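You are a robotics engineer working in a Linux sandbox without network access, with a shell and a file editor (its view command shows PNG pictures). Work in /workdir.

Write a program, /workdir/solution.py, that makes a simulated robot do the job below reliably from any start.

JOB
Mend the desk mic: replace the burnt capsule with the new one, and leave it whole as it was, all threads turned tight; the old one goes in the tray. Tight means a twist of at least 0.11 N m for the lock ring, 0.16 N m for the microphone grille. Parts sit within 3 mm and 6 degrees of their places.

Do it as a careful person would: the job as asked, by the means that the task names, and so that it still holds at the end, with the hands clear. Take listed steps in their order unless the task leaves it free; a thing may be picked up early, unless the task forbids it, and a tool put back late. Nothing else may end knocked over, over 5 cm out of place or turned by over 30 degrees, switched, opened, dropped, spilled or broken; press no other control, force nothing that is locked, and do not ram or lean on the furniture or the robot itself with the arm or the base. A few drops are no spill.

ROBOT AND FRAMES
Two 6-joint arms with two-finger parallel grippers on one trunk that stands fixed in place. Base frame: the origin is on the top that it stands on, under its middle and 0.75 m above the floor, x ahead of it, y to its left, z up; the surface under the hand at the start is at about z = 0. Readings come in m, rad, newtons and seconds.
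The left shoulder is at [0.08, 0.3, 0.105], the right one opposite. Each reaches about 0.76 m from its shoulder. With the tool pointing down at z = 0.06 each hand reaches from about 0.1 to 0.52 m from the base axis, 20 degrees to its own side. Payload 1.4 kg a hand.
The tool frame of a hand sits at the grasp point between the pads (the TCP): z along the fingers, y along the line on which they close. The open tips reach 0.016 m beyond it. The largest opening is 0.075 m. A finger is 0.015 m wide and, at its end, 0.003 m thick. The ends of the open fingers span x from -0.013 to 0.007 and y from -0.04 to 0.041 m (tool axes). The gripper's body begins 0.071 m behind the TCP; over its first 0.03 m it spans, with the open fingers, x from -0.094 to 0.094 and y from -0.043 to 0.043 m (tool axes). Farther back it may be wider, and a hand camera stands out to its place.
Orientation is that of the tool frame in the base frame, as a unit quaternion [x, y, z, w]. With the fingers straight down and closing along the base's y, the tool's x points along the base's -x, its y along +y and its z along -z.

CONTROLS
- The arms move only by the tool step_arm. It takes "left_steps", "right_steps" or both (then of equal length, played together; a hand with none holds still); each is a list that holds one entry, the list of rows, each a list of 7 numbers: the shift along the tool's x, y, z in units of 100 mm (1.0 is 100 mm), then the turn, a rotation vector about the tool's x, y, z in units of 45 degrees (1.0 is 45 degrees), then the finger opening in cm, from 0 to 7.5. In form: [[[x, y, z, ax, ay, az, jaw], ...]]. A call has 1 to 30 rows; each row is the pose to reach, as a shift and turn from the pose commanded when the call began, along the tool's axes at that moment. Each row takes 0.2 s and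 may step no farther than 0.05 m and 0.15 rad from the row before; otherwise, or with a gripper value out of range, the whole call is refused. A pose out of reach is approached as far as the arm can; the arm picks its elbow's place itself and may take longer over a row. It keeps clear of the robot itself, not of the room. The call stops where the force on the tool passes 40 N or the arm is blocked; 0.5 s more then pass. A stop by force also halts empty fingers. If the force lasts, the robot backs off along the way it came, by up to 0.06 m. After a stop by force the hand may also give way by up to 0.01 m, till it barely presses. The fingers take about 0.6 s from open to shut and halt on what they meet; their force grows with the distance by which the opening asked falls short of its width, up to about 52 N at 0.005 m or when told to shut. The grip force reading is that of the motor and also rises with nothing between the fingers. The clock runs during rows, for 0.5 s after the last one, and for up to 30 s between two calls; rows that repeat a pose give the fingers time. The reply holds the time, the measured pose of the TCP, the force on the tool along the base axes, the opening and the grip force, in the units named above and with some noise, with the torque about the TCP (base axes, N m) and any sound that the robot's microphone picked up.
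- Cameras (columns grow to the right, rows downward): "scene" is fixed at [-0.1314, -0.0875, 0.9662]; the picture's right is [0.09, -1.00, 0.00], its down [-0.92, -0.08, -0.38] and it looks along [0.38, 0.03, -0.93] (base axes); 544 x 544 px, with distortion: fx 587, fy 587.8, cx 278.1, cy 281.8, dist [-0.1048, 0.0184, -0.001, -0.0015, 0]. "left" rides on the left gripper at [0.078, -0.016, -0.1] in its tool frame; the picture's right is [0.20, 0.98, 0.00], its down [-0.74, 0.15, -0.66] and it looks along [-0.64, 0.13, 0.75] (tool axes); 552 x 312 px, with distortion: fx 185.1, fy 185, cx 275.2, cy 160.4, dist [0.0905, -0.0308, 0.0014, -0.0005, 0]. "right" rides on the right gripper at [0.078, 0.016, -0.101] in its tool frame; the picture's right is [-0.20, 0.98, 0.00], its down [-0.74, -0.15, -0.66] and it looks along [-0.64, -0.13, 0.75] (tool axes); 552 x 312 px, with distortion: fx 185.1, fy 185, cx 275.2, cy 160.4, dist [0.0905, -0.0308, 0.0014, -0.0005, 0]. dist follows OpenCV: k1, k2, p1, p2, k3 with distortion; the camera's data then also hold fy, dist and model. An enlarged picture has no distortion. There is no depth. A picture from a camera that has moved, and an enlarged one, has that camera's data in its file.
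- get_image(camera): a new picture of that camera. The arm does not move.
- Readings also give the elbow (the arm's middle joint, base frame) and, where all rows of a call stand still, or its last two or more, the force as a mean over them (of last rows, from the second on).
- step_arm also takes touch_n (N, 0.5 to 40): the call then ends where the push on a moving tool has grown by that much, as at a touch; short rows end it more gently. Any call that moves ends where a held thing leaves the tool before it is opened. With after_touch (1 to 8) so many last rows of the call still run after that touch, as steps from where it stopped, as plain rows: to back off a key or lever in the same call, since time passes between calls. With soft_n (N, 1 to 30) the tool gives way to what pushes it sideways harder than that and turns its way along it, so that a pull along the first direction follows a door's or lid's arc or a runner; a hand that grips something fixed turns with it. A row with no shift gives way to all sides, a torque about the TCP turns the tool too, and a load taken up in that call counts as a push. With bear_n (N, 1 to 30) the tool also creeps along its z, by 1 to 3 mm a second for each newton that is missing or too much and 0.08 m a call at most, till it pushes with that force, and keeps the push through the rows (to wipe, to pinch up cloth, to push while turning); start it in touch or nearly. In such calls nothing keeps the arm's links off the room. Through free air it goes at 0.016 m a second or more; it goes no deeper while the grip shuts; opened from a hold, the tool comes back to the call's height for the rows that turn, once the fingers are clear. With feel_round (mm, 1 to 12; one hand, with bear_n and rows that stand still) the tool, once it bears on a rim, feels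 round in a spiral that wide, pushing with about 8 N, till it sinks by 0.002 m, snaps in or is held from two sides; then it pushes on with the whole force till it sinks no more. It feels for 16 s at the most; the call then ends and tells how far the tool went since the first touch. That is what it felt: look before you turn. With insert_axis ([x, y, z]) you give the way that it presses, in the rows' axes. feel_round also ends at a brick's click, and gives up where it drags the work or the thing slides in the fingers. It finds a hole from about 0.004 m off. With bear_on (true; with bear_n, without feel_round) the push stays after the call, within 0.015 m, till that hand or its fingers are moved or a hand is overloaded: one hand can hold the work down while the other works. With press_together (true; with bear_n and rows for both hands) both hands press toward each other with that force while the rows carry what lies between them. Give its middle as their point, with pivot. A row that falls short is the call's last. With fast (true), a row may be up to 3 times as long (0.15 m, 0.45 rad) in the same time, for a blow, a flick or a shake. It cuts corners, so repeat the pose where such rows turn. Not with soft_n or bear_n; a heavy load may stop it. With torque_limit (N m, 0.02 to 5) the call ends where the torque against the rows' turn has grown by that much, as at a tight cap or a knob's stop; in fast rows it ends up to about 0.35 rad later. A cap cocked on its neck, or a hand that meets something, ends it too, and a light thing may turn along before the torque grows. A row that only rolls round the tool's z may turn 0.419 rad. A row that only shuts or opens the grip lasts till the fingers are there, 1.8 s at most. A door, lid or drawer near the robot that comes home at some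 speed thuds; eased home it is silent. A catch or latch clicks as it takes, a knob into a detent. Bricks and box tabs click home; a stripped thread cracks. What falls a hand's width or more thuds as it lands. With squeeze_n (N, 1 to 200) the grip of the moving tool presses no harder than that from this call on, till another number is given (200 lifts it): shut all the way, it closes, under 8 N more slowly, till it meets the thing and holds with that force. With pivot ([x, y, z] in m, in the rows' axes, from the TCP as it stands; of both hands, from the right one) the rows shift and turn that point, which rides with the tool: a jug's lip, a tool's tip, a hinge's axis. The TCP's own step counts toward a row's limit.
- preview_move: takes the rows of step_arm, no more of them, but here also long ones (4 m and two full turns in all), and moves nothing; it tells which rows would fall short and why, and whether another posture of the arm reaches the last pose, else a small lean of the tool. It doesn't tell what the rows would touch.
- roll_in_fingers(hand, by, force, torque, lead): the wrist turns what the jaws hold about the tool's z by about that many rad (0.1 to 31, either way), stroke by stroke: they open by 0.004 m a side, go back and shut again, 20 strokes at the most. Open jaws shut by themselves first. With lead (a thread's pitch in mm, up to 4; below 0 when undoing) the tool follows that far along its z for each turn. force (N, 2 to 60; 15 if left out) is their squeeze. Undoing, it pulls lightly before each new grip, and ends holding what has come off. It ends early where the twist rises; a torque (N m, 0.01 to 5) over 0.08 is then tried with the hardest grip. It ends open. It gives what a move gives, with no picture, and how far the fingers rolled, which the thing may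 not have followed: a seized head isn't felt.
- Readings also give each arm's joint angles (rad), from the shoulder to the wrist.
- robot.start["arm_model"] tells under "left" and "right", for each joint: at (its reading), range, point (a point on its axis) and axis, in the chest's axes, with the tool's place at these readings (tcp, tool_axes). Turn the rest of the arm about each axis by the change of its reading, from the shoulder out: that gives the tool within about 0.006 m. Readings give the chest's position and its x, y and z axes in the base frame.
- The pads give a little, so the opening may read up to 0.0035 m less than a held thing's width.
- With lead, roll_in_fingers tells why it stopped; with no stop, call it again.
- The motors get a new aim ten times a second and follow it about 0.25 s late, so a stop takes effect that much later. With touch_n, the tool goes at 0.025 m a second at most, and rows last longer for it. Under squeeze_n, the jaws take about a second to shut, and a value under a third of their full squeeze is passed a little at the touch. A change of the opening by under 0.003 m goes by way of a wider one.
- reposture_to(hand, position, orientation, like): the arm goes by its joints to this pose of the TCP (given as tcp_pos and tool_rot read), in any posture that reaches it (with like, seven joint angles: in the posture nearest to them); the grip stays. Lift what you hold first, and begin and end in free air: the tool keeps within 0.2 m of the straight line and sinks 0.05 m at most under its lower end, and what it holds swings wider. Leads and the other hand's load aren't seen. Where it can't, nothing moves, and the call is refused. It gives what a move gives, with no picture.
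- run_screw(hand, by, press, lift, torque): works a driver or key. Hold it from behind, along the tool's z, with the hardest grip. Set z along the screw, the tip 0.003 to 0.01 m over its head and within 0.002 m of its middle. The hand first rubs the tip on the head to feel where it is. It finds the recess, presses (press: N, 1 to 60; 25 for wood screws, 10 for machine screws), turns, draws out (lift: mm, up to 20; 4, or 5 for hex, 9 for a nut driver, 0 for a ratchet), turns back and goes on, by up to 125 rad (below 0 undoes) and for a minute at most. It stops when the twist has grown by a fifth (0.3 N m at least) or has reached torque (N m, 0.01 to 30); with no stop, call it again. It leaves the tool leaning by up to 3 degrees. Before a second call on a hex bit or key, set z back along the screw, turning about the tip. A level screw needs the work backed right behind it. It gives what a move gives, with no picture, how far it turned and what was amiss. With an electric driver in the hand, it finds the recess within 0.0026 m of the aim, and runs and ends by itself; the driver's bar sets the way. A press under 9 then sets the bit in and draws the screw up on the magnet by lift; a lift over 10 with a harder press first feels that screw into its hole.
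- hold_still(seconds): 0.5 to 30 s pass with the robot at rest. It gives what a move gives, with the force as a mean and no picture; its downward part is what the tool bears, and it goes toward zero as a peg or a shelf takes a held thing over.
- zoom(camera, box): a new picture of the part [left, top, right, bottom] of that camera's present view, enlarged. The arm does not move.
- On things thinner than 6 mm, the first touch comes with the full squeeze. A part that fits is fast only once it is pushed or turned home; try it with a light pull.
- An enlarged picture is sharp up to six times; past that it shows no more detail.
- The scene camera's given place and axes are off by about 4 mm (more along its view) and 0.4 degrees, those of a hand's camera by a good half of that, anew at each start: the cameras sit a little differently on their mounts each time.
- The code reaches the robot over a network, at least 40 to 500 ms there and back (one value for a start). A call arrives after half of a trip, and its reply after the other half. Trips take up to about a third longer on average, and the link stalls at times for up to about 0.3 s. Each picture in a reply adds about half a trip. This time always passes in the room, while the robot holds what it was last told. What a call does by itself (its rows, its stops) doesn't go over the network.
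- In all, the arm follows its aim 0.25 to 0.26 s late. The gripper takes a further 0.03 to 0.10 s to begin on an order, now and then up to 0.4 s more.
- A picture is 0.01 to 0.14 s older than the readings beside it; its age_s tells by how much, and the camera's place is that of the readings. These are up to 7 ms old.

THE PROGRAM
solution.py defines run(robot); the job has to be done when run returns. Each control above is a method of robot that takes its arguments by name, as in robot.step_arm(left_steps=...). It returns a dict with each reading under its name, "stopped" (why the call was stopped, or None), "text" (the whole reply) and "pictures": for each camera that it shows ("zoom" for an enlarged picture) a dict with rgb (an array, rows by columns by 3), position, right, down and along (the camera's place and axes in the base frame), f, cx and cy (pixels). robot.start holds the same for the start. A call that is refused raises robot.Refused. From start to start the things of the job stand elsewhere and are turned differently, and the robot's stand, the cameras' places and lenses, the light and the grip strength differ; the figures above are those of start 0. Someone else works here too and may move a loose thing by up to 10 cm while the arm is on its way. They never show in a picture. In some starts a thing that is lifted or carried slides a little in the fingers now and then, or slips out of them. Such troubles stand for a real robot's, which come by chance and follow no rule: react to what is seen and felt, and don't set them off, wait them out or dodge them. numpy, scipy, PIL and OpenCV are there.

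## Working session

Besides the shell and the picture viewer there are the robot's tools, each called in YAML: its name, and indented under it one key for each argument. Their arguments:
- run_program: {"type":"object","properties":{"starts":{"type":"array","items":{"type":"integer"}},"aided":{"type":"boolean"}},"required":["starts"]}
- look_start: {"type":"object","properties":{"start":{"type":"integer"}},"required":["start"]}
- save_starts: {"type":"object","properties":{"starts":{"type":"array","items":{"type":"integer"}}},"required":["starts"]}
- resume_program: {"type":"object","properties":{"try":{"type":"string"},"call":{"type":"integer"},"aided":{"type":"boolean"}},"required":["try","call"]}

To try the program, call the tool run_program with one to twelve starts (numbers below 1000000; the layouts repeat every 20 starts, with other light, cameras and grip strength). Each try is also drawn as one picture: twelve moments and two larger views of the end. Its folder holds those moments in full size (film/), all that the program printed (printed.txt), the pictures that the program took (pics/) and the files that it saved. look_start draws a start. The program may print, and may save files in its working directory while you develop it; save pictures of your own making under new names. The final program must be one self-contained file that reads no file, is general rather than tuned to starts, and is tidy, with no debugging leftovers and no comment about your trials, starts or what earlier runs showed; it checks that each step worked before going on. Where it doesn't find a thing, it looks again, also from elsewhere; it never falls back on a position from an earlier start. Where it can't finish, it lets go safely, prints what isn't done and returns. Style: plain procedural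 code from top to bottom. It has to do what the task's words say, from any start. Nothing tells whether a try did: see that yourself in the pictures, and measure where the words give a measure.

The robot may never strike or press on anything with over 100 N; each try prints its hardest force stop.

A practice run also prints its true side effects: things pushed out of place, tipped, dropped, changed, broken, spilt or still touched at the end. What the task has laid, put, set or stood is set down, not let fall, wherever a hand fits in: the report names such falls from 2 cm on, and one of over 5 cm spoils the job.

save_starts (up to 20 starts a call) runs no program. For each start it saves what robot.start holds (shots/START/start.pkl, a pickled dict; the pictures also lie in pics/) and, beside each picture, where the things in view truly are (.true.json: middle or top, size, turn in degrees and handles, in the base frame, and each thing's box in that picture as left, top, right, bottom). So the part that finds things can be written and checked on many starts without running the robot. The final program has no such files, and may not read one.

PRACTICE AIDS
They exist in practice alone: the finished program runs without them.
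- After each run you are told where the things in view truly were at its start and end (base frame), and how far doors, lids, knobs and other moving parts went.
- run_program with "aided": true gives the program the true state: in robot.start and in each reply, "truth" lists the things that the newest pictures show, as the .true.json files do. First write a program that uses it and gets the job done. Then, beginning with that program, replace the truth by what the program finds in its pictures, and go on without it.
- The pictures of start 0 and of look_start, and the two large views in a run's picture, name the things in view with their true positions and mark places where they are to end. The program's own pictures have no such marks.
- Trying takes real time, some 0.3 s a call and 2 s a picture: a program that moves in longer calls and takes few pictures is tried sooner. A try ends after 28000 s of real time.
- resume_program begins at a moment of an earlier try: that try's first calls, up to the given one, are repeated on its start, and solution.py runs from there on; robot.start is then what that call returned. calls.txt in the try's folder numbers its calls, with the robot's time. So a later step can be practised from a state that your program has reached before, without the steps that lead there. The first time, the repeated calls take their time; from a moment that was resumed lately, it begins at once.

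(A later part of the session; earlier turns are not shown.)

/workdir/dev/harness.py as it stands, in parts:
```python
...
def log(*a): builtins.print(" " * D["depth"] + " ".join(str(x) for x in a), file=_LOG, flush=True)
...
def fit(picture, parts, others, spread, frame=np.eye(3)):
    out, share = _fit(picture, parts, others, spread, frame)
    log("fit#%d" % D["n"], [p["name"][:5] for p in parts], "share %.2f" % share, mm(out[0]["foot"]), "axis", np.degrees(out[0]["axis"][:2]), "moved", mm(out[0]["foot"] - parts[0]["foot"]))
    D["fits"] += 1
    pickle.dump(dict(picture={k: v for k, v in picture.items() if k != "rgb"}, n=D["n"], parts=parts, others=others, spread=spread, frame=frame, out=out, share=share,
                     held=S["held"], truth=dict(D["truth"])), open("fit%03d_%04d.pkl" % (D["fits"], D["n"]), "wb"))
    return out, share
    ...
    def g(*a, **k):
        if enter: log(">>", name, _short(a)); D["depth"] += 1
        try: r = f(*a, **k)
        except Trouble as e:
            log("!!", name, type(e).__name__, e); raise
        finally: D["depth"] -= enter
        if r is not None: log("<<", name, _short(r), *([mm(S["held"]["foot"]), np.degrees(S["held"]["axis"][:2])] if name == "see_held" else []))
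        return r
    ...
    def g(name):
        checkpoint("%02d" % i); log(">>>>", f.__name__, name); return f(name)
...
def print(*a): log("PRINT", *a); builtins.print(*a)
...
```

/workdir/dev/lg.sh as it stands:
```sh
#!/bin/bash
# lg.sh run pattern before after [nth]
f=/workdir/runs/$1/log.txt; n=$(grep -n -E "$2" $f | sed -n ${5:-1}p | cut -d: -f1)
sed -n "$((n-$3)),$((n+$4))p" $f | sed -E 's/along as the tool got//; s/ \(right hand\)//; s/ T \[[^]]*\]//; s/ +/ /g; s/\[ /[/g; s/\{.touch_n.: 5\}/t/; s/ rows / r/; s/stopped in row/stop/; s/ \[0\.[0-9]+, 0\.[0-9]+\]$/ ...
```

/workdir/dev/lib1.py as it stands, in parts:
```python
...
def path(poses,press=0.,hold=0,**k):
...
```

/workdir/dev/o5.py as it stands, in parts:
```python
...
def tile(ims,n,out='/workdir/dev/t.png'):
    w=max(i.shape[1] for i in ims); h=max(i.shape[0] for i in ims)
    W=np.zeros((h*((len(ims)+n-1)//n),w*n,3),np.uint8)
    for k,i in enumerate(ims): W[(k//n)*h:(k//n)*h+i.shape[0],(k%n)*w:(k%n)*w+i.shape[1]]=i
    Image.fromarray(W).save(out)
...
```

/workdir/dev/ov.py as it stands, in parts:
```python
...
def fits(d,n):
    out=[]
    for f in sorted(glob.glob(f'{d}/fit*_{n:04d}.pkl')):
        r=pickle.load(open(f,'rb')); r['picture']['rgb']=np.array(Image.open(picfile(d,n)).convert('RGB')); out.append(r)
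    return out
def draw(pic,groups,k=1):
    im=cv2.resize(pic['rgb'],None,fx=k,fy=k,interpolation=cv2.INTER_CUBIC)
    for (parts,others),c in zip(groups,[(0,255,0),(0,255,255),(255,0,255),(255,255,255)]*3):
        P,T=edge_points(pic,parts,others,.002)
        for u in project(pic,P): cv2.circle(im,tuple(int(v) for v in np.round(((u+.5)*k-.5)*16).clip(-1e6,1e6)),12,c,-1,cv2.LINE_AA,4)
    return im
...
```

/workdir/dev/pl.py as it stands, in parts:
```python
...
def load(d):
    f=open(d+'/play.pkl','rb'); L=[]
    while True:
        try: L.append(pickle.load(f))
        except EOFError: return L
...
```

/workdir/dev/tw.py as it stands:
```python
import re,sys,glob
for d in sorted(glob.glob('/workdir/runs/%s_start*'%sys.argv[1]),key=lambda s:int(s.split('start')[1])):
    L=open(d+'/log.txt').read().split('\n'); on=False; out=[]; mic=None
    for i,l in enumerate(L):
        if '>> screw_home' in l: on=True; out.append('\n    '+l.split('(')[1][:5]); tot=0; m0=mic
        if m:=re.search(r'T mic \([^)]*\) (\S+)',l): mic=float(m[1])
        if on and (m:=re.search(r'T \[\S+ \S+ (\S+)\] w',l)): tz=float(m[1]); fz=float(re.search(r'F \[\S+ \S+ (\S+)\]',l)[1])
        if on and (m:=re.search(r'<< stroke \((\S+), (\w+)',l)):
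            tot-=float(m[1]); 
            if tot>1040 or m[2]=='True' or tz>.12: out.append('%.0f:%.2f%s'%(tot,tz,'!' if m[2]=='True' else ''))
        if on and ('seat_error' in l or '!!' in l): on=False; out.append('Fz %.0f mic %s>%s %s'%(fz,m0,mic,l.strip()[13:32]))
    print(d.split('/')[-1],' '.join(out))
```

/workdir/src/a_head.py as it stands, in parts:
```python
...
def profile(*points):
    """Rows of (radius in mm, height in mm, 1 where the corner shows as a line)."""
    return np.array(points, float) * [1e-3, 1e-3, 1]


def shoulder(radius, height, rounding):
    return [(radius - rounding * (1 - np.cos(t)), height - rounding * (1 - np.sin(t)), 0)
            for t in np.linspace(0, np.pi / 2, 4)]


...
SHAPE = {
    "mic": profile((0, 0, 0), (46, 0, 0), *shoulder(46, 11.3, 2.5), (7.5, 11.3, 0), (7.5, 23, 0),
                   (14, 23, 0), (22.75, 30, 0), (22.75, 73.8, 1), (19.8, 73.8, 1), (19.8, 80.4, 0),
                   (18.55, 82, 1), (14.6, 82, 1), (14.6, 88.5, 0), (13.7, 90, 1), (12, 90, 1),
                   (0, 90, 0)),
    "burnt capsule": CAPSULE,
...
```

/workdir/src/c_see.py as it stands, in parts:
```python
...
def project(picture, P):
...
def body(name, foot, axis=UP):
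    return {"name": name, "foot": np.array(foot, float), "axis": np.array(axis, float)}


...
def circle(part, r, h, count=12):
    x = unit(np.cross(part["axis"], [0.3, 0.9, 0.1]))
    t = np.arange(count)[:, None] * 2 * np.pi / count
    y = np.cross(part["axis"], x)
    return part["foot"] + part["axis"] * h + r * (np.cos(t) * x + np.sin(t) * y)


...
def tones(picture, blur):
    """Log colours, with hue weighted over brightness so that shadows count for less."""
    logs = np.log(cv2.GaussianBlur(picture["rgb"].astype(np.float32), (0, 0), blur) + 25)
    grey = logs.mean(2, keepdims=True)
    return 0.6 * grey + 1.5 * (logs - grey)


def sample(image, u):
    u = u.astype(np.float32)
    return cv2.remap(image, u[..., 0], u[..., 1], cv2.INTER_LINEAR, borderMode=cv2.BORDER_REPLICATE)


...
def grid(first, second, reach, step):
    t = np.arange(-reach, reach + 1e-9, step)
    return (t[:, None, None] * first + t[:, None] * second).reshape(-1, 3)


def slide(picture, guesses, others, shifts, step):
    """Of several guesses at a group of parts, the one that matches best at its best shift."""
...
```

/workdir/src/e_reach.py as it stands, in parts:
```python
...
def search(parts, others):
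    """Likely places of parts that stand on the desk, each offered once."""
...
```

```bash
cd /workdir && W=190 dev/lg.sh 020_start15 "PRINT" 50 22 3
```

```text
 fit#407 ['liner'] share 0.87 [234.2 -90.2 129.7] axis [0.2 0.3]
 fit#407 ['mic', 'capsu', 'lock '] share 0.90 [233.6 -91.1 6. ] axis [0.3 0.3]
 << see_held (0.02869, 0.0002769) [0.1 -0.1 21.1] [-0.1 -0. ]
 #408 814.6 r4 [234.4 -91.5 144.9] yaw 50 F [0.1, 0.4, 1.0] w 34.5 15 
 T liner (229, -86, 136) -88.0 1
 fit#409 ['liner'] share 0.92 [234.2 -92. 124. ] axis [0.6 0.6]
 fit#409 ['mic', 'capsu', 'lock '] share 0.89 [234.8 -91.8 5.6] axis [0.3 0.3]
 << see_held (0.02339, 0.001614) [0.2 -0.2 20.9] [-0. -0.]
 #410 817.4 r4 [235.3 -90.6 144.6] yaw 50 F [-0.9, -0.5, -0.4] w 34.5 15 
 T liner (230, -85, 136) -87.0 1
 fit#411 ['liner'] share 0.79 [235.3 -90.9 123.4] axis [0.4 0.3]
 fit#411 ['mic', 'capsu', 'lock '] share 0.88 [234.8 -91.7 5.9] axis [0.3 0.3]
 << see_held (0.02253, 0.0002458) [-0. -0.2 21.2] [0. -0.]
 #412 821.1 r8 t [234.7 -91.4 123.3] yaw 50 F [0.5, -0.6, 0.3] w 34.5 16 stop 8: TOUCH 
 T liner (230, -86, 114) -87.0 1
 #413 822.5 r3 t [234.4 -91.2 123. ] yaw 50 F [-0.3, 0.3, 0.6] w 34.5 15 stop 2: TOUCH 
 T liner (229, -86, 114) -87.0 0
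 fit#414 ['liner'] share 0.84 [234.4 -91.3 102.3] axis [0.5 0.2]
 fit#414 ['mic', 'capsu', 'lock '] share 0.88 [233.8 -91.3 6.3] axis [0.5 0.3]
 << see_held (0.001031, 0.0006539) [-0.1 -0.1 20.7] [0. -0.]
#415 824.9 r1 [234.9 -91.1 122.9] yaw 50 F [-0.5, 0.4, 0.6] w 58.3 0 
#416 826.7 r4 [236.2 -90.5 157. ] yaw 50 F [-1.6, -1.5, -0.5] w 58.3 0 
#417 828.5 r4 [233.9 -91.6 158.4] yaw 50 F [0.7, 1.3, 1.4] w 58.3 0 
fit#418 ['mic', 'capsu', 'lock '] share 0.88 [233. -92.8 6.7] axis [0.5 0.5]
fit#419 ['liner'] share 0.70 [233.6 -92.3 102.3] axis [0.5 0.5]
<< seat_error (0.0006196, 0.0004411)
== checkpoint 08 419 zero [-0.7 1.8 -2.1] mount [78.2 17. -101.2] far 0.342 floor 0.0055
>>>> refit grille
>> pick_up (grille)
 #420 831.7 r1 [233.7 -91.5 158.4] yaw 50 F [1.6, 1.1, 0.2] w 69.3 0 
 #421 834.3 r8 [283.8 -258.2 159.7] yaw 11 F [0.2, 1.0, 0.2] w 69.3 0 
 fit#422 ['grill'] share 0.41 [282.5 -258.8 9.5] axis [-0. -0.1]
 #423 837.6 r7 [277.4 -257.2 95.1] yaw 11 F [0.7, 0.2, 1.2] w 69.3 0 
 #424 839.4 r4 [284. -258.5 98. ] yaw 11 F [-2.4, 0.3, -1.7] w 69.3 0 
 fit#425 ['grill'] share 0.29 [281.8 -257.7 9.5] axis [0. 0.1]
 #426 844.3 r15 t [280.8 -257.4 40.8] yaw 11 F [0.2, -1.3, 1.1] w 69.3 0 
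 #427 846.1 r4 [280.4 -257.1 38.3] yaw 11 F [-1.3, -1.0, 0.2] w 69.3 0 
 #428 847.9 r4 [282. -257.9 38.5] yaw 11 F [-1.2, -0.3, -0.5] w 69.3 0 
 #429 850.1 r1 {'squeeze_n': 38} [282.1 -258.2 38.5] yaw 11 F [0.5, 0.8, 0.1] w 43.5 34 
 T grille (283, -251, 37) 1.0 0
>> put_on (grille)
 #430 853.7 r13 [283.8 -258.4 170.3] yaw 11 F [-2.2, 1.4, -1.5] w 43.5 33 
 T grille (286, -251, 139) 1.0 0
 #431 858.9 r21 [231.8 -114.5 173. ] yaw 158 F [1.0, -3.8, 0.0] w 43.5 33 
 T capsule (226, -75, 105) 27.0 7
 T liner (226, -73, 118) -140.0 5
 T ring (227, -76, 99) 138.0 6
 T grille (223, -111, 140) 148.0 5
 T mic (228, -81, 55) -88.0 6
 !! put_on Trouble the hand can't get to its place
PRINT Trying again, since the hand can't get to its place
>> recover (grille)
 #432 860.8 r4 [223.2 -119.8 168.8] yaw 159 F [0.1, -1.6, 0.9] w 43.5 32 
 T capsule (229, -82, 103) 27.0 3
 T liner (230, -80, 116) -176.0 3
 T ring (229, -83, 97) 137.0 2
 T grille (214, -116, 136) 149.0 4
 T mic (229, -84, 53) -89.0 2
== checkpoint 08 432 zero [-0.7 1.8 -2.1] mount [78.2 17. -101.2] far 0.342 floor 0.0055
>>>> refit grille
>> put_on (grille)
 #433 862.4 r3 [230.4 -95.4 178.3] yaw 160 F [-1.0, -5.2, 0.2] w 43.5 33 
 T capsule (236, -55, 110) 26.0 19
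 T liner (237, -51, 123) -178.0 14
 T ring (236, -57, 104) 139.0 18
 T grille (221, -90, 146) 149.0 2
 T mic (232, -71, 62) -88.0 18
 T liner (238, -50, 124) -177.0 14
 T grille (221, -89, 146) 149.0 2
 T mic (232, -70, 62) -88.0 18
 fit#434 ['mic', 'capsu', 'lock '] share 0.28 [218.6 -81.1 10.5] axis [0. -0.]
 #435 865.3 r4 [236.2 -83. 180.1] yaw 160 F [-0.2, -2.0, 4.1] w 43.5 33 
 T capsule (242, -39, 110) 24.0 28
```

View /workdir/runs/020_start15/film.png

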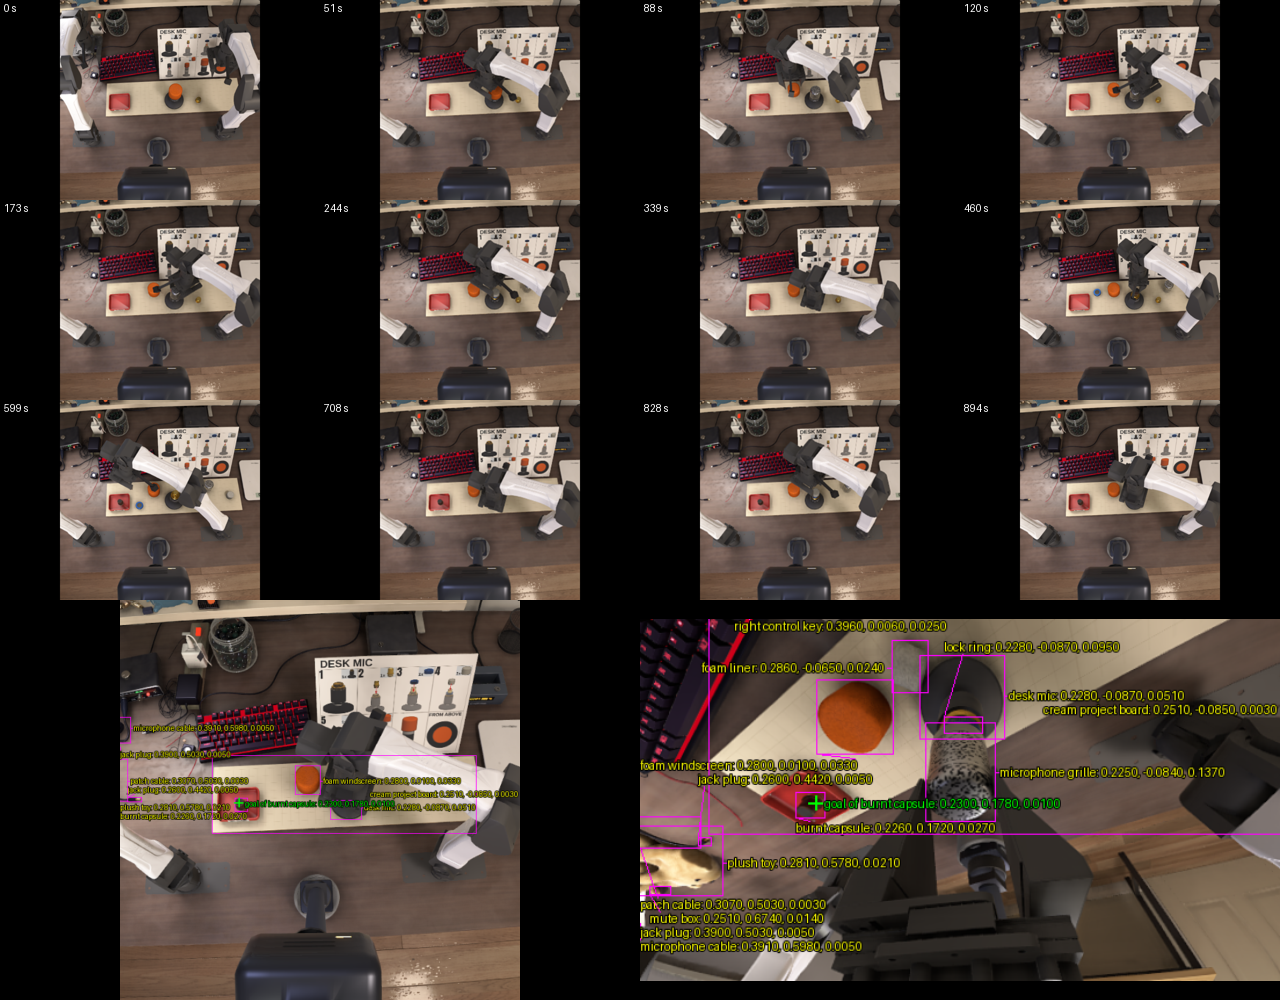

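```bash
cd /workdir && ls runs/020_start15/pics | wc -l; ls runs/020_start15/pics | tail -12; tail -22 runs/020_start15/calls.txt | cut -c1-200; grep -h "<< see_held" runs/0{18,19,20}_start*/log.txt | awk '{print}' | sed -E 's/.*\) \[ *//' | awk '{print $3}' | tr -d ']' | sort -n | awk '{a[int($1)]++} END{for(k in a) print k, a[k]}' | sort -n | tr '\n' ';'
```

```text
218
483_zoom.json
483_zoom.png
487_zoom.json
487_zoom.png
489_right.json
489_right.png
491_scene.json
491_scene.png
496_zoom.json
496_zoom.png
497_zoom.json
497_zoom.png
426 844.3 s step_arm
427 846.1 s step_arm
428 847.9 s step_arm
429 850.1 s step_arm
430 853.7 s step_arm
431 858.9 s step_arm
432 860.8 s step_arm
433 862.4 s step_arm
434 862.9 s zoom
435 865.3 s step_arm
436 867.1 s step_arm
437 868.9 s step_arm
438 869.3 s zoom
439 871.7 s step_arm
440 872.2 s get_image
441 874.6 s get_image
442 878.7 s step_arm
443 884.5 s step_arm
444 886.3 s step_arm
445 892.4 s step_arm
446 892.9 s zoom
447 893.9 s zoom
15 1;16 19;17 64;18 74;19 49;20 52;21 30;22 40;23 18;24 9;25 1;26 4;27 6;28 2;29 8;30 38;31 20;32 1;33 28;34 21;35 16;36 9;37 7;
```

```bash
cd /workdir && cat > dev/sl.py <<'E'
# how the held part lay in the fingers by the truth, for each carry
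import re,sys,glob
H={'wind':53.1,'grille':62.1,'liner':26,'ring':12,'burnt':34,'capsule':34}
N={'windscreen':'wind','grille':'grille','liner':'liner','lock ring':'ring','burnt capsule':'burnt','capsule':'capsule'}
for d in sorted(glob.glob('/workdir/runs/%s_start*'%sys.argv[1]),key=lambda s:int(s.split('start')[1])):
    cur=None; held=False; out=[]; z=None; vals=[]
    for l in open(d+'/log.txt'):
        if m:=re.search(r'>>>> (\w+) (.*)',l): cur=N[m[2].strip()]; step=m[1]
        if m:=re.search(r'#(\d+) \S+ rows.*?\[\s*(\S+)\s+(\S+)\s+(\S+?)\s*\] yaw.* w (\S+) (\S+)',l):
            z=float(m[4]); n=int(m[1]); h=float(m[6])>8
            if held and not h and vals:
                r=[v[1] for v in vals]
                if max(r)-min(r)>4: out.append('%s %s: '%(step,cur)+' '.join('#%d %.0f/%s'%v for i,v in enumerate(vals) if i==0 or abs(v[1]-vals[i-1][1])>2))
                vals=[]
            held=h
        if held and (m:=re.search(r'T (\w+) \((\S+), (\S+), (\S+)\) (\S+) (\S+)',l)) and m[1]==cur:
            vals.append((n,z-float(m[4]),m[6]))
    print(d.split('/')[-1],*out,sep='\n    ')
E
python3 dev/sl.py 020; python3 dev/sl.py 019; python3 dev/sl.py 018
```

```text
020_start1
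    remove burnt: #203 20/1 #211 22/20
020_start3
    remove liner: #139 12/0 #145 8/2
    remove ring: #203 16/0 #209 14/0
    remove burnt: #234 23/1 #241 27/19
    refit grille: #415 2/0 #417 4/1
020_start4
    remove grille: #91 -4/4 #92 5/0
    remove burnt: #218 18/0 #226 22/20
020_start6
    remove burnt: #224 18/1 #232 21/19 #248 17/1 #253 21/19 #255 19/20
    refit ring: #369 12/0
020_start7
    remove burnt: #207 21/1 #215 24/17
    refit grille: #381 0/0 #394 -4/0
020_start8
020_start9
020_start10
    remove burnt: #209 18/0 #216 20/19
020_start12
    remove liner: #121 10/0 #126 6/1
    remove burnt: #213 20/1 #221 22/19
020_start13
    remove grille: #88 -0/0 #95 5/2
    remove burnt: #208 20/1 #216 24/18
020_start15
    remove grille: #89 -1/0 #96 3/2
    remove ring: #182 14/1 #190 15/14
    remove burnt: #214 18/1 #221 20/19 #232 23/9 #238 18/0 #242 21/18
    refit ring: #312 15/8 #313 12/1 #341 9/0
020_start16
    remove burnt: #213 20/1 #220 25/18
019_start11
    refit ring: #332 13/0 #333 8/0
018_start0
018_start2
018_start5
018_start11
    remove burnt: #192 17/0 #200 22/7
```

```bash
cd /workdir && W=130 dev/lg.sh 020_start4 "#91 " 12 14; echo; W=130 dev/lg.sh 020_start13 "#88 " 0 22
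```

```text
 #83 155.9 r17 {'fast': True} [244.4 -83.3 113.3] yaw 159 F [0.9, 1.5, 4.2] w 43.7 36 
 T grille (229, -85, 114) -71.0 1
 T mic (229, -85, 51) -87.0 0
 << stroke (220.1, False)
 #84 156.8 r1 [244.8 -83.7 113.3] yaw 159 F [0.2, 0.2, 0.1] w 43.7 36 
 #85 157.9 r1 [244.1 -83.2 113.2] yaw 159 F [0.5, 1.6, 0.4] w 60.7 0 
 T grille (229, -85, 114) -71.0 0
 #86 161.6 r15 {'fast': True} [246.2 -85. 111.4] yaw -60 F [0.5, 0.4, 0.0] w 60.7 0 
 #87 163.1 r4 [244.7 -85.1 112.4] yaw -61 F [0.6, 0.4, 0.2] w 60.7 0 
 #88 164.6 r4 [245.2 -84.1 112.6] yaw -61 F [-1.3, -1.1, -1.3] w 60.7 0 
 fit#89 ['mic', 'burnt', 'lock ', 'liner'] share 0.93 [244.3 -83.3 5.1] axis [0.5 -0.5]
 #90 167.6 r1 {'squeeze_n': 38} [245.9 -84.1 112.5] yaw -61 F [0.1, -0.6, -0.4] w 43.7 33 
 #91 171.8 r17 {'fast': True} [244.4 -83.7 110.9] yaw 158 F [2.5, 1.6, 3.9] w 43.4 32 
 T grille (230, -86, 115) 148.0 4
 << stroke (219.2, False)
 #92 173.5 r5 [244.8 -83.5 119.2] yaw 158 F [1.3, 0.9, -5.0] w 43.7 33 
 T grille (229, -85, 114) 147.0 0
 fit#93 ['grill'] share 0.80 [245.2 -83.4 83.5] axis [0.3 -0.6]
 fit#93 ['mic', 'burnt', 'lock ', 'liner'] share 0.82 [244.9 -82.7 6. ] axis [-0.5 0.3]
 << see_held (0.003405, 0.001566) [1.1 -0. 35.8] [-0.7 0.1]
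 #94 175.5 r2 t [244.3 -82.7 119. ] yaw 158 F [0.3, 0.5, 4.1] w 43.7 33 
 T grille (228, -85, 114) 147.0 1
 #95 176.5 r1 [243.9 -82.2 118.6] yaw 158 F [-0.2, -0.8, 1.4] w 60.7 0 
 T grille (229, -85, 114) 147.0 0
 #96 180.3 r15 {'fast': True} [243.8 -83.2 111. ] yaw -61 F [1.4, 1.5, 0.4] w 60.7 0 
 #97 181.7 r4 [243.5 -82. 113.6] yaw -61 F [-0.1, 0.5, -1.3] w 60.7 0 
 fit#98 ['mic', 'burnt', 'lock ', 'liner'] share 0.92 [243.5 -84. 4.7] axis [0.6 0.1]

 #88 155.4 r1 {'squeeze_n': 38} [228.7 -88.9 113.8] yaw -59 F [1.5, 0.7, 1.6] w 43.7 33 
 T grille (229, -85, 114) -73.0 0
 #89 159.5 r17 {'fast': True} [228.4 -87.3 115.1] yaw 160 F [0.7, 2.7, 6.1] w 43.7 32 
 T grille (230, -86, 114) 146.0 1
 << stroke (219.4, False)
 #90 160.9 r4 [227.5 -86.8 120.9] yaw 160 F [-0.2, -0.9, -2.2] w 43.7 33 
 T grille (230, -85, 120) 147.0 1
 fit#91 ['grill'] share 0.82 [229.6 -87.5 89.9] axis [-0.5 -0. ]
 fit#91 ['mic', 'burnt', 'lock ', 'liner'] share 0.77 [228.2 -87.4 7.8] axis [-0.7 0.9]
 << see_held (0.008122, 0.002821) [2.2 0. 31. ] [-0.5 0. ]
 #92 164.3 r11 [224.4 -83.2 167. ] yaw 160 F [-0.9, -2.0, -0.9] w 43.7 32 
 T grille (226, -81, 166) 146.0 1
 T liner (229, -85, 114) -89.0 0
 T ring (230, -85, 95) -88.0 0
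 fit#93 ['grill'] share 0.88 [226.2 -84.2 136. ] axis [-0.4 0.8]
 fit#93 ['mic', 'burnt', 'lock '] share 0.90 [229.2 -89. 6.4] axis [0. 0.6]
 << see_held (0.05556, 0.004649) [2.1 0.1 31. ] [-0.6 -0. ]
#94 166.2 r4 [223.9 -84. 172.5] yaw 160 F [-0.2, -1.8, -1.6] w 43.7 32 
 T grille (226, -82, 171) 146.0 1
#95 171.7 r24 [232.2 -89.3 174.2] yaw -10 F [1.5, 1.9, 0.2] w 43.5 31 
 T grille (229, -85, 169) -21.0 2
<< free_spot (grille[278. -260. 5.7], 10.4)
>> set_down (grille[278. -260. 5.7], 10.4)
```

```bash
cd /workdir && python3 dev/tw.py 020 | cut -c1-250
```

```text
020_start1 
    lock  1064:0.09 1070:0.14 1076:0.24 1081:0.14 1086:0.29 Fz -1 mic -88.0>-88.0  (0.001101, 0.00066 
    grill 0:-0.04! 224:-0.03! 883:0.03! 1064:0.17 1069:0.24 1074:0.23 1079:0.23 1083:0.41 1087:0.33 Fz -2 mic -88.0>-96.0  (-0.001463, 0.0002
020_start3 
    lock  0:-0.02! 1064:0.14 1071:0.15 1077:0.20 1082:0.31 1086:0.42 Fz -1 mic -87.0>-88.0  (0.001351, 0.00083 
    grill 8:-0.04! 222:-0.02! 439:-0.03! 1064:0.16 1070:0.19 1075:0.22 1081:0.29 1085:0.30 Fz -1 mic -88.0>-92.0  (0.0002558, 0.0004
020_start4 
    lock  1064:0.15 1069:0.20 1075:0.25 1081:0.18 1085:0.31 Fz -1 mic -86.0>-87.0  (0.001045, 0.00067 
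    grill 2:-0.02! 1064:0.18 1070:0.18 1075:0.16 1081:0.27 1087:0.31 Fz -2 mic -87.0>-88.0  (0.0005678, 0.0006
020_start6 
    lock  211:0.03! 1064:0.16 1071:0.15 1076:0.18 1082:0.16 1087:0.31 1093:0.27 Fz -0 mic -88.0>-89.0  (0.0009998, 0.0007 
    grill 166:-0.03! 442:-0.03! 1065:0.07 1071:0.12 1078:0.11 1084:0.18 1090:0.28 1095:0.24 1099:0.36 Fz -1 mic -89.0>-92.0  (-0.001178, 0.0001
020_start7 
    lock  444:-0.05! 881:0.00! 1064:0.09 1070:0.23 1076:0.20 1081:0.21 Fz -1 mic -88.0>-88.0  (0.001083, 0.00068 
    grill 1064:0.22 1069:0.22 1074:0.29 1080:0.23 1084:0.32 Fz -1 mic -88.0>-90.0  (-0.001691, 1.2e-0
020_start8 
    lock  -0:0.01! 413:-0.04! 1065:0.13 1071:0.14 1077:0.20 1083:0.18 1087:0.41 1092:0.41 Fz 1 mic -88.0>-89.0  (0.001157, 0.00065 
    grill 6:-0.01! 224:-0.04! 303:-0.03! 1046:-0.04! 1052:0.02 1058:0.05 1063:0.20 1068:0.22 1073:0.24 1078:0.29 1082:0.33 Fz 0 mic -89.0>-93.0  (-0.0005599, 0.000
020_start9 
    lock  221:-0.04! 1064:0.10 1069:0.13 1075:0.24 1080:0.18 1085:0.40 Fz 0 mic -87.0>-88.0  (0.001081, 0.00079 
    grill 1:-0.01! 228:-0.04! 664:-0.02! 1064:0.16 1069:0.21 1075:0.23 1079:0.31 1084:0.31 Fz 1 mic -88.0>-89.0  (-0.00011, 0.00044
020_start10 
    lock  11:-0.01! 1064:0.14 1070:0.13 1075:0.25 1081:0.27 Fz 1 mic -87.0>-88.0  (0.001177, 0.00066 
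    grill 1064:0.13 1069:0.23 1075:0.32 1081:0.31 Fz -1 mic -88.0>-91.0  (-0.001582, 0.0001
020_start12 
    lock  456:-0.04! 697:0.01! 1064:0.15 1070:0.10 1075:0.16 1081:0.17 1085:0.39 1089:0.39 Fz 0 mic -86.0>-88.0  (0.001158, 0.00072 
    grill 5:-0.05! 927:-0.01! 1063:0.17 1068:0.15 1073:0.26 1078:0.25 1083:0.30 Fz -1 mic -88.0>-93.0  (-0.0002341, 0.000
020_start13 
    lock  193:-0.03! 220:-0.06! 668:-0.03! 1064:0.14 1070:0.20 1076:0.18 1081:0.23 1087:0.16 1092:0.35 Fz 0 mic -88.0>-89.0  (0.001126, 0.00073 
    grill 3:-0.02! 629:-0.05! 658:0.14 880:-0.05! 892:-0.01! 1063:0.20 1068:0.19 1072:0.21 1076:0.23 1081:0.22 1085:0.48 1088:0.38 Fz -1 mic -89.0>-95.0  (-7.481e-06, 0.000
020_start15 
    lock  221:0.00! 662:-0.03! 1064:0.00! 1070:0.20 1076:0.18 1081:0.41 1087:0.35 Fz -1 mic -87.0>-88.0  (0.001084, 0.00069
020_start16 
    lock  1064:0.15 1071:0.15 1077:0.13 1082:0.19 1087:0.32 1092:0.41 Fz -0 mic -87.0>-91.0  (0.001143, 0.00064 
    grill 1:0.06! 1064:0.18 1069:0.28 1075:0.26 Fz -0 mic -91.0>-92.0  (-0.0003765, 0.000
```

```bash
cd /workdir && grep -h "fit#.*\['grill'\]" runs/020_start*/log.txt | awk '{ if ($0 ~ /\[ *[0-9.-]+ +[0-9.-]+ +(-?[0-9]|1[0-9])\.[0-9]* *\] axis/) print $4}' | sort -n | tr '\n' ' '; echo; grep -n "fit#.*\['grill'\] share 0.2" runs/020_start*/log.txt | cut -c1-170; cat dev/ov.py dev/o5.py
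```

```text
0.22 0.23 0.23 0.26 0.27 0.27 0.27 0.29 0.31 0.34 0.35 0.41 0.42 0.42 0.44 0.45 0.45 0.46 0.47 0.47 0.48 0.49 0.49 0.50 0.51 0.51 0.52 0.53 0.54 0.54 0.54 0.54 0.56 0.56 0.57 0.57 0.58 0.61 0.61 
runs/020_start13/log.txt:168: fit#106 ['grill'] share 0.27 [ 273.  -260.7   11.6] axis [-0.  -0.1] moved [ 0.3  0.  -0. ]
runs/020_start13/log.txt:710: fit#399 ['grill'] share 0.26 [ 274.  -259.7   11.6] axis [-0.  -0.1] moved [-0.4 -0.1  0. ]
runs/020_start15/log.txt:170: fit#106 ['grill'] share 0.27 [ 281.7 -256.5    9.5] axis [-0.  0.] moved [-0.3  0.1 -0. ]
runs/020_start15/log.txt:728: fit#425 ['grill'] share 0.29 [ 281.8 -257.7    9.5] axis [0.  0.1] moved [-0.8  0.1 -0. ]
runs/020_start3/log.txt:178: fit#113 ['grill'] share 0.23 [ 266.8 -298.    12.7] axis [-0. -0.] moved [-0.6  0.6 -0. ]
runs/020_start3/log.txt:190:fit#120 ['grill'] share 0.22 [ 268.  -299.2   12.7] axis [0. 0.] moved [ 1.7  0.5 -0. ]
runs/020_start3/log.txt:194:fit#124 ['grill'] share 0.23 [ 270.4 -300.     8.6] axis [ 0. -0.] moved [ 1.4  1.  -0. ]
runs/020_start3/log.txt:704: fit#409 ['grill'] share 0.27 [ 269.8 -299.9    8.6] axis [ 0. -0.] moved [ 1.4  0.9 -0. ]
"""ov.py rundir n1 n2 ... : overlays of the fits made on the pictures of these calls"""
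exec(open('/workdir/dev/o5.py').read())
def picfile(d,n):
    calls=[int(l.split()[0]) for l in open(d+'/calls.txt') if l.split()[-1] in ('zoom','get_image')]
    files=sorted((f for f in glob.glob(d+'/pics/*.png') if not f.split('/')[-1].startswith('000_')),key=lambda f:int(f.split('/')[-1].split('_')[0]))
    calls=calls[len(calls)-len(files):]
    return files[calls.index(n)]
def fits(d,n):
    out=[]
    for f in sorted(glob.glob(f'{d}/fit*_{n:04d}.pkl')):
        r=pickle.load(open(f,'rb')); r['picture']['rgb']=np.array(Image.open(picfile(d,n)).convert('RGB')); out.append(r)
    return out
def draw(pic,groups,k=1):
    im=cv2.resize(pic['rgb'],None,fx=k,fy=k,interpolation=cv2.INTER_CUBIC)
    for (parts,others),c in zip(groups,[(0,255,0),(0,255,255),(255,0,255),(255,255,255)]*3):
        P,T=edge_points(pic,parts,others,.002)
        for u in project(pic,P): cv2.circle(im,tuple(int(v) for v in np.round(((u+.5)*k-.5)*16).clip(-1e6,1e6)),12,c,-1,cv2.LINE_AA,4)
    return im
if __name__=='__main__':
    ims=[]
    for a in sys.argv[1:]:
        if not a.isdigit(): d=glob.glob('/workdir/runs/'+a)[0]; continue
        F=fits(d,int(a))
        if F: im=draw(F[0]['picture'],[(r['out'],r['others']) for r in F])
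        else: im=np.array(Image.open(picfile(d,int(a))).convert('RGB'))
        cv2.putText(im,os.path.basename(d)+' #'+a+' '+' '.join('%.2f'%r['share'] for r in F),(3,12),0,.4,(255,255,0)) if (os:=__import__('os')) else 0; ims.append(im)
    tile(ims,min(3,len(ims)))
import pickle,glob,json,sys,time,numpy as np
from PIL import Image
for f in ('a_head','b_arm','c_see','d_find'): exec(open(f'/workdir/src/{f}.py').read())
S['floor']=.004
def tile(ims,n,out='/workdir/dev/t.png'):
    w=max(i.shape[1] for i in ims); h=max(i.shape[0] for i in ims)
    W=np.zeros((h*((len(ims)+n-1)//n),w*n,3),np.uint8)
    for k,i in enumerate(ims): W[(k//n)*h:(k//n)*h+i.shape[0],(k%n)*w:(k%n)*w+i.shape[1]]=i
    Image.fromarray(W).save(out)
def arr(p): return {k:(np.array(v) if isinstance(v,(list,tuple)) else v) for k,v in p.items()}
TN={'desk mic':'mic','burnt capsule':'burnt capsule','capsule':'capsule','lock ring':'lock ring','foam liner':'liner','microphone grille':'grille','foam windscreen':'windscreen','scrap tray':'tray'}
def kl(f):
    r=pickle.load(open(f,'rb')); pic=arr(list(r['pictures'].values())[0]); return pic,r
```

```bash
cd /workdir && python3 dev/ov.py 020_start3 113 120 124 020_start15 422 425 020_start13 106
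```

```text
(no output)
```

View /workdir/dev/t.png

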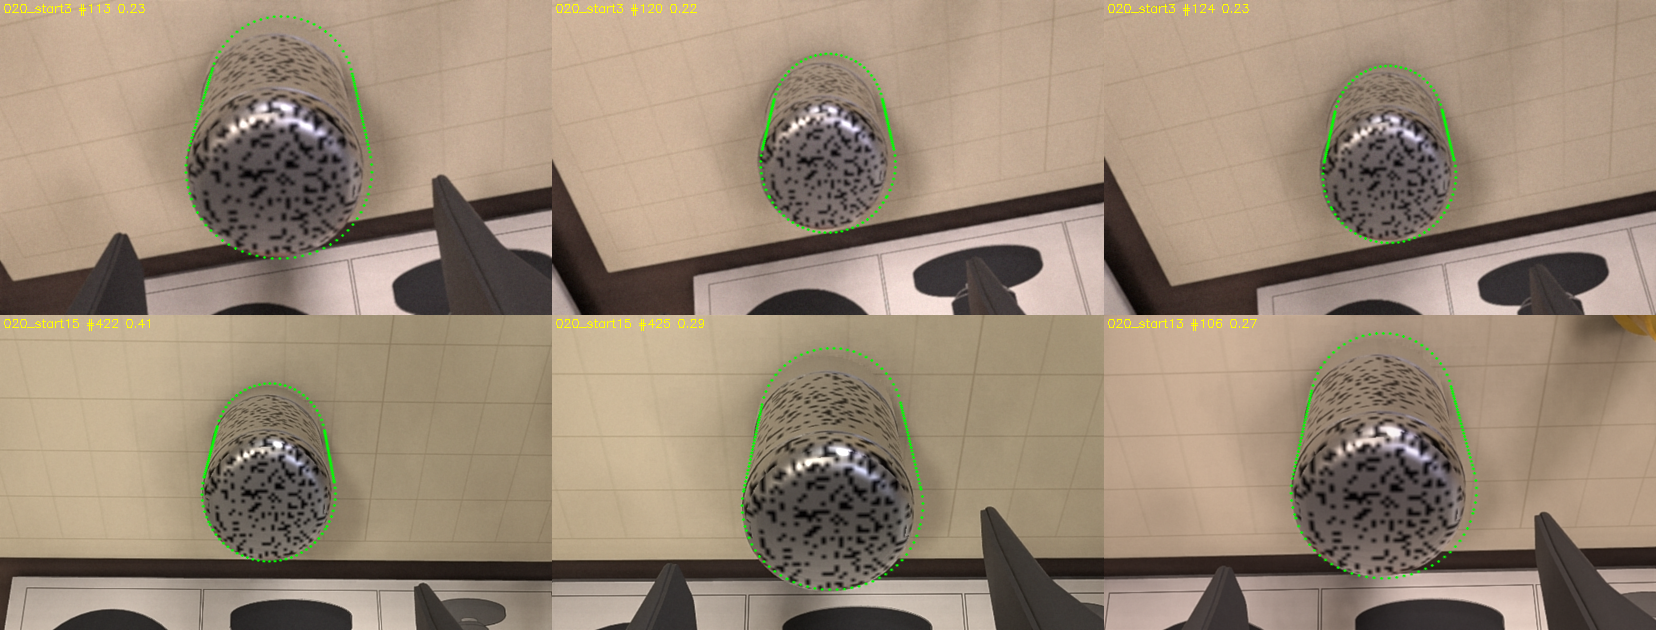

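```bash
cd /workdir && cat > dev/g1.py <<'E'
src=open('/workdir/dev/ov.py').read().split("if __name__")[0]; exec(src)
import os
SHAPE['mesh']=profile((0,9,0),(22.4,9,0),*shoulder(22.4,62.1,6),(0,62.1,0))
def solid(pic,part,mmk):
    k=2*int(mmk*1e-3*pic['f']/np.linalg.norm(part['foot']-pic['position'])/2)+1
    return dict(pic,rgb=cv2.morphologyEx(pic['rgb'],cv2.MORPH_OPEN,cv2.getStructuringElement(cv2.MORPH_ELLIPSE,(k,k))))
ims=[]
for d in sorted(glob.glob('/workdir/runs/020_start*')):
    for f in sorted(glob.glob(d+'/fit*.pkl')):
        r=pickle.load(open(f,'rb'))
        if len(r['parts'])!=1 or r['parts'][0]['name']!='grille' or r['parts'][0]['foot'][2]>.03: continue
        pic=fits(d,r['n'])[0]['picture']; g=r['out'][0]; res=[]
        for off in (0,.045):
            part=body('mesh',g['foot']+[0,off,0]); p2=solid(pic,part,5)
            parts=slide(p2,[[part]],r['others'],grid(X,Y,.01,.001),.001)
            out,sh=fit(p2,parts,r['others'],(.006,.006,.004,.012,.012,1e-4)); res.append((out,sh))
        out,sh=res[0]
        print(os.path.basename(d)[4:],r['n'],'old %.2f new %.2f false %.2f'%(r['share'],sh,res[1][1]),np.round(out[0]['foot']*1e3,1),np.round((out[0]['foot']-g['foot'])*1e3,1))
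        if sh<.62 or r['share']<.25: ims.append(draw(p2,[(out,r['others'])]))
tile(ims[:6],3)
E
python3 dev/g1.py
```

```text
start1 100 old 0.56 new 0.47 false 0.15 [260.8  32.3   6.4] [ 2.3  0.4 -2.9]
start1 355 old 0.47 new 0.58 false 0.16 [260.2  32.8   5. ] [ 2.4  0.9 -4.2]
start1 359 old 0.57 new 0.47 false 0.17 [261.8  33.    6.5] [ 2.3  0.3 -2.7]
start10 104 old 0.53 new 0.47 false 0.16 [256.1  40.8   5. ] [ 1.6  0.3 -2.2]
start10 356 old 0.45 new 0.47 false 0.13 [254.6  41.9   4.7] [ 1.3  0.5 -2.5]
start10 358 old 0.48 new 0.46 false 0.09 [255.7  42.3   3.6] [ 2.6  1.  -3.6]
start12 108 old 0.45 new 0.40 false 0.25 [ 248.2 -187.     6.3] [ 0.5 -0.  -1.1]
start12 407 old 0.52 new 0.43 false 0.10 [ 249.4 -188.8    5.7] [ 0.4  0.1 -1.6]
start12 410 old 0.51 new 0.42 false 0.12 [ 248.9 -187.2    6.1] [ 0.5  0.2 -1.3]
start13 106 old 0.27 new 0.28 false 0.15 [ 277.1 -261.9   11.3] [ 4.1 -1.3 -0.2]
start13 395 old 0.35 new 0.20 false 0.15 [ 275.7 -262.9    8.3] [-4.7 -1.2 -3.2]
start13 399 old 0.26 new 0.31 false 0.13 [ 277.9 -260.9   11.7] [ 3.9 -1.2  0.1]
start15 106 old 0.27 new 0.32 false 0.12 [ 285.7 -257.8    4.1] [ 4.  -1.3 -5.4]
start15 422 old 0.41 new 0.34 false 0.16 [ 283.2 -259.8    6.4] [ 0.6 -1.  -3.1]
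start15 425 old 0.29 new 0.34 false 0.16 [ 286.6 -258.8    6.9] [ 4.9 -1.2 -2.6]
start16 105 old 0.54 new 0.54 false 0.17 [ 214.6 -194.4    4.1] [ 1.  -1.4 -2.5]
start16 377 old 0.58 new 0.51 false 0.28 [ 213.9 -195.1    4. ] [ 0.4 -0.9 -2.6]
start16 380 old 0.51 new 0.59 false 0.11 [ 214.9 -194.2    3.5] [ 1.2 -1.9 -3.1]
start3 113 old 0.23 new 0.21 false 0.11 [ 270.9 -299.    12.6] [ 4.1 -1.1 -0.1]
start3 120 old 0.22 new 0.22 false 0.18 [ 265.8 -300.5   12.5] [-2.2 -1.4 -0.2]
start3 124 old 0.23 new 0.24 false 0.17 [ 269.3 -301.1    7.6] [-1.1 -1.  -0.9]
start3 127 old 0.50 new 0.36 false 0.13 [ 269.8 -300.9    7.2] [ 0.5 -0.1 -1.3]
start3 409 old 0.27 new 0.27 false 0.17 [ 269.1 -301.     7.5] [-0.7 -1.1 -1.1]
start3 412 old 0.31 new 0.31 false 0.12 [ 272.8 -301.3    5.1] [ 3.5 -1.1 -3.4]
start4 115 old 0.34 new 0.41 false 0.13 [270.4  40.2   4.3] [ 2.2 -0.  -2.9]
start4 379 old 0.61 new 0.54 false 0.12 [271.5  44.    3. ] [ 2.4  1.  -4.2]
start4 382 old 0.42 new 0.47 false 0.20 [271.2  42.2   4.5] [ 2.   0.4 -2.6]
start6 101 old 0.47 new 0.44 false 0.16 [272.2  18.7   3.6] [ 2.1  0.5 -2.7]
start6 464 old 0.61 new 0.42 false 0.11 [270.5  19.4   3.8] [ 1.3  0.2 -2.5]
start6 466 old 0.42 new 0.49 false 0.13 [270.6  19.8   3. ] [ 3.1 -0.4 -3.3]
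start7 105 old 0.57 new 0.43 false 0.16 [245.2  30.4   6.4] [ 1.7  0.1 -2.3]
start7 374 old 0.54 new 0.55 false 0.13 [244.   31.2   5.8] [ 1.5  0.6 -2.9]
start7 376 old 0.56 new 0.48 false 0.11 [244.4  32.7   5.9] [ 2.2  0.4 -2.8]
start8 102 old 0.49 new 0.51 false 0.15 [288.5 -75.8   1.8] [ 2.2 -0.4 -1.9]
start8 374 old 0.54 new 0.62 false 0.16 [287.7 -75.9  -0. ] [ 2.3 -0.8 -3.7]
start8 377 old 0.44 new 0.51 false 0.17 [288.4 -76.    2.2] [ 2.3 -0.5 -1.4]
start9 101 old 0.49 new 0.40 false 0.11 [ 272.1 -300.8    0.9] [ 2.7 -0.9 -3.1]
start9 357 old 0.54 new 0.45 false 0.12 [ 270.2 -301.1    1.4] [ 1.  -0.4 -2.7]
start9 360 old 0.46 new 0.37 false 0.09 [ 270.9 -300.3    2.1] [ 1.4 -0.5 -2. ]
```

View /workdir/dev/t.png

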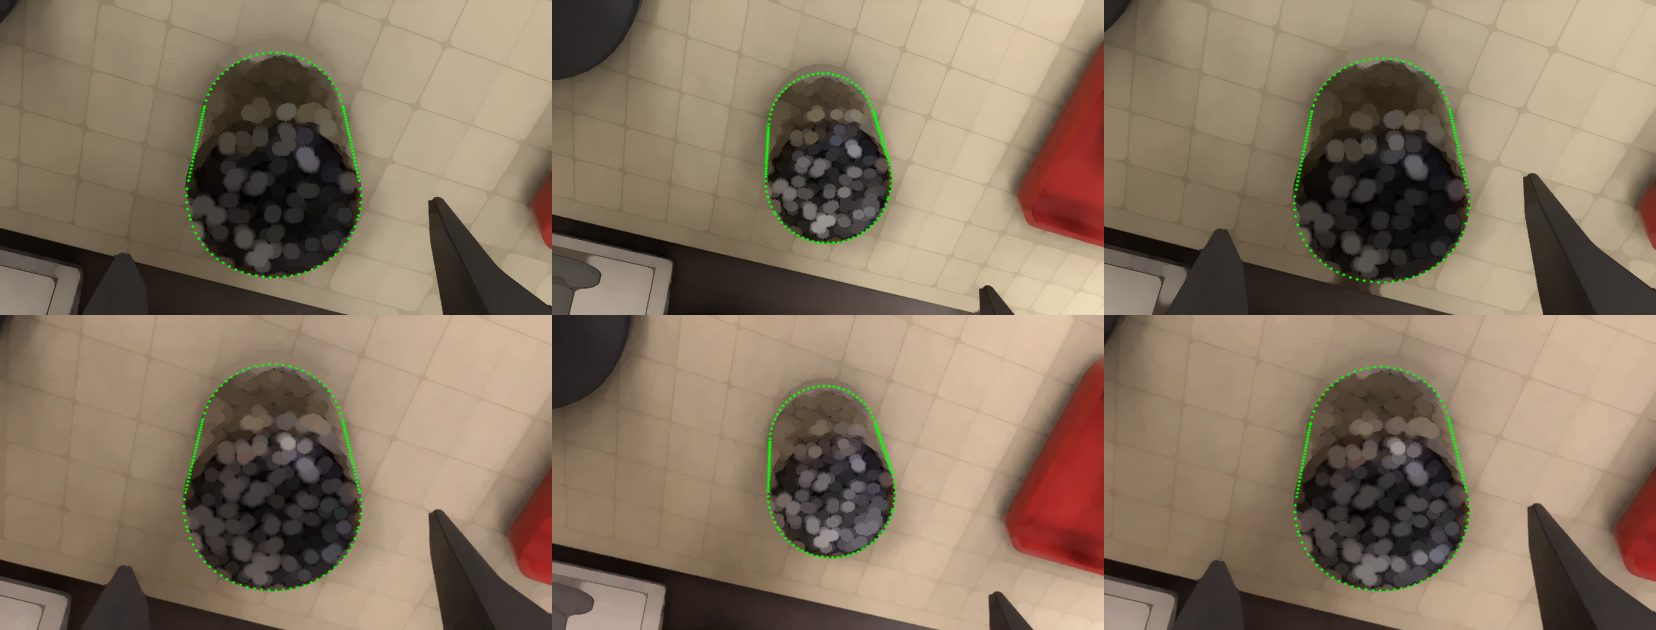

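```bash
cd /workdir && cat > dev/g2.py <<'E'
src=open('/workdir/dev/ov.py').read().split("if __name__")[0]; exec(src)
import os
def mesh_share(picture, part, shifts, thr):
    size = int(0.004 * picture["f"] / np.linalg.norm(part["foot"] - picture["position"])) | 1
    specks = cv2.morphologyEx(tones(picture, 0.8).mean(2), cv2.MORPH_BLACKHAT, np.ones((size, size)))
    near = cv2.dilate(specks, np.ones((size, size))) > thr
    Q = np.vstack([circle(part, r, h) for r in (0.008, 0.018) for h in (0.02, 0.035, 0.05, 0.06)])
    return sample(near.astype(np.float32), project(picture, shifts[:, None] + Q)).mean(1)
R=[]
for d in sorted(glob.glob('/workdir/runs/020_start*')):
    for f in sorted(glob.glob(d+'/fit*.pkl')):
        r=pickle.load(open(f,'rb'))
        if len(r['parts'])!=1 or r['parts'][0]['name']!='grille' or r['parts'][0]['foot'][2]>.03: continue
        pic=fits(d,r['n'])[0]['picture']; g=r['out'][0]
        sh=np.array([[0,0,0]]+[[a*np.cos(t),a*np.sin(t),0] for a in (.01,.02,.04) for t in np.arange(8)*np.pi/4])
        row=[]
        for thr in (.04,.06,.09):
            s=mesh_share(pic,g,sh,thr); row.append([s[0],s[1:9].max(),s[9:17].max(),s[17:].max()])
        R.append(row)
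R=np.array(R); np.set_printoptions(precision=2)
print('min',R.min(0),'median',np.median(R,0),'max',R.max(0),sep='\n')
E
python3 dev/g2.py
```

```text
min
[[0.97 0.95 0.78 0.36]
 [0.96 0.93 0.76 0.24]
 [0.95 0.91 0.72 0.24]]
median
[[1.   0.98 0.88 0.59]
 [1.   0.96 0.82 0.49]
 [0.99 0.94 0.8  0.39]]
max
[[1.   1.   0.97 0.76]
 [1.   1.   0.94 0.71]
 [1.   0.98 0.93 0.65]]
```

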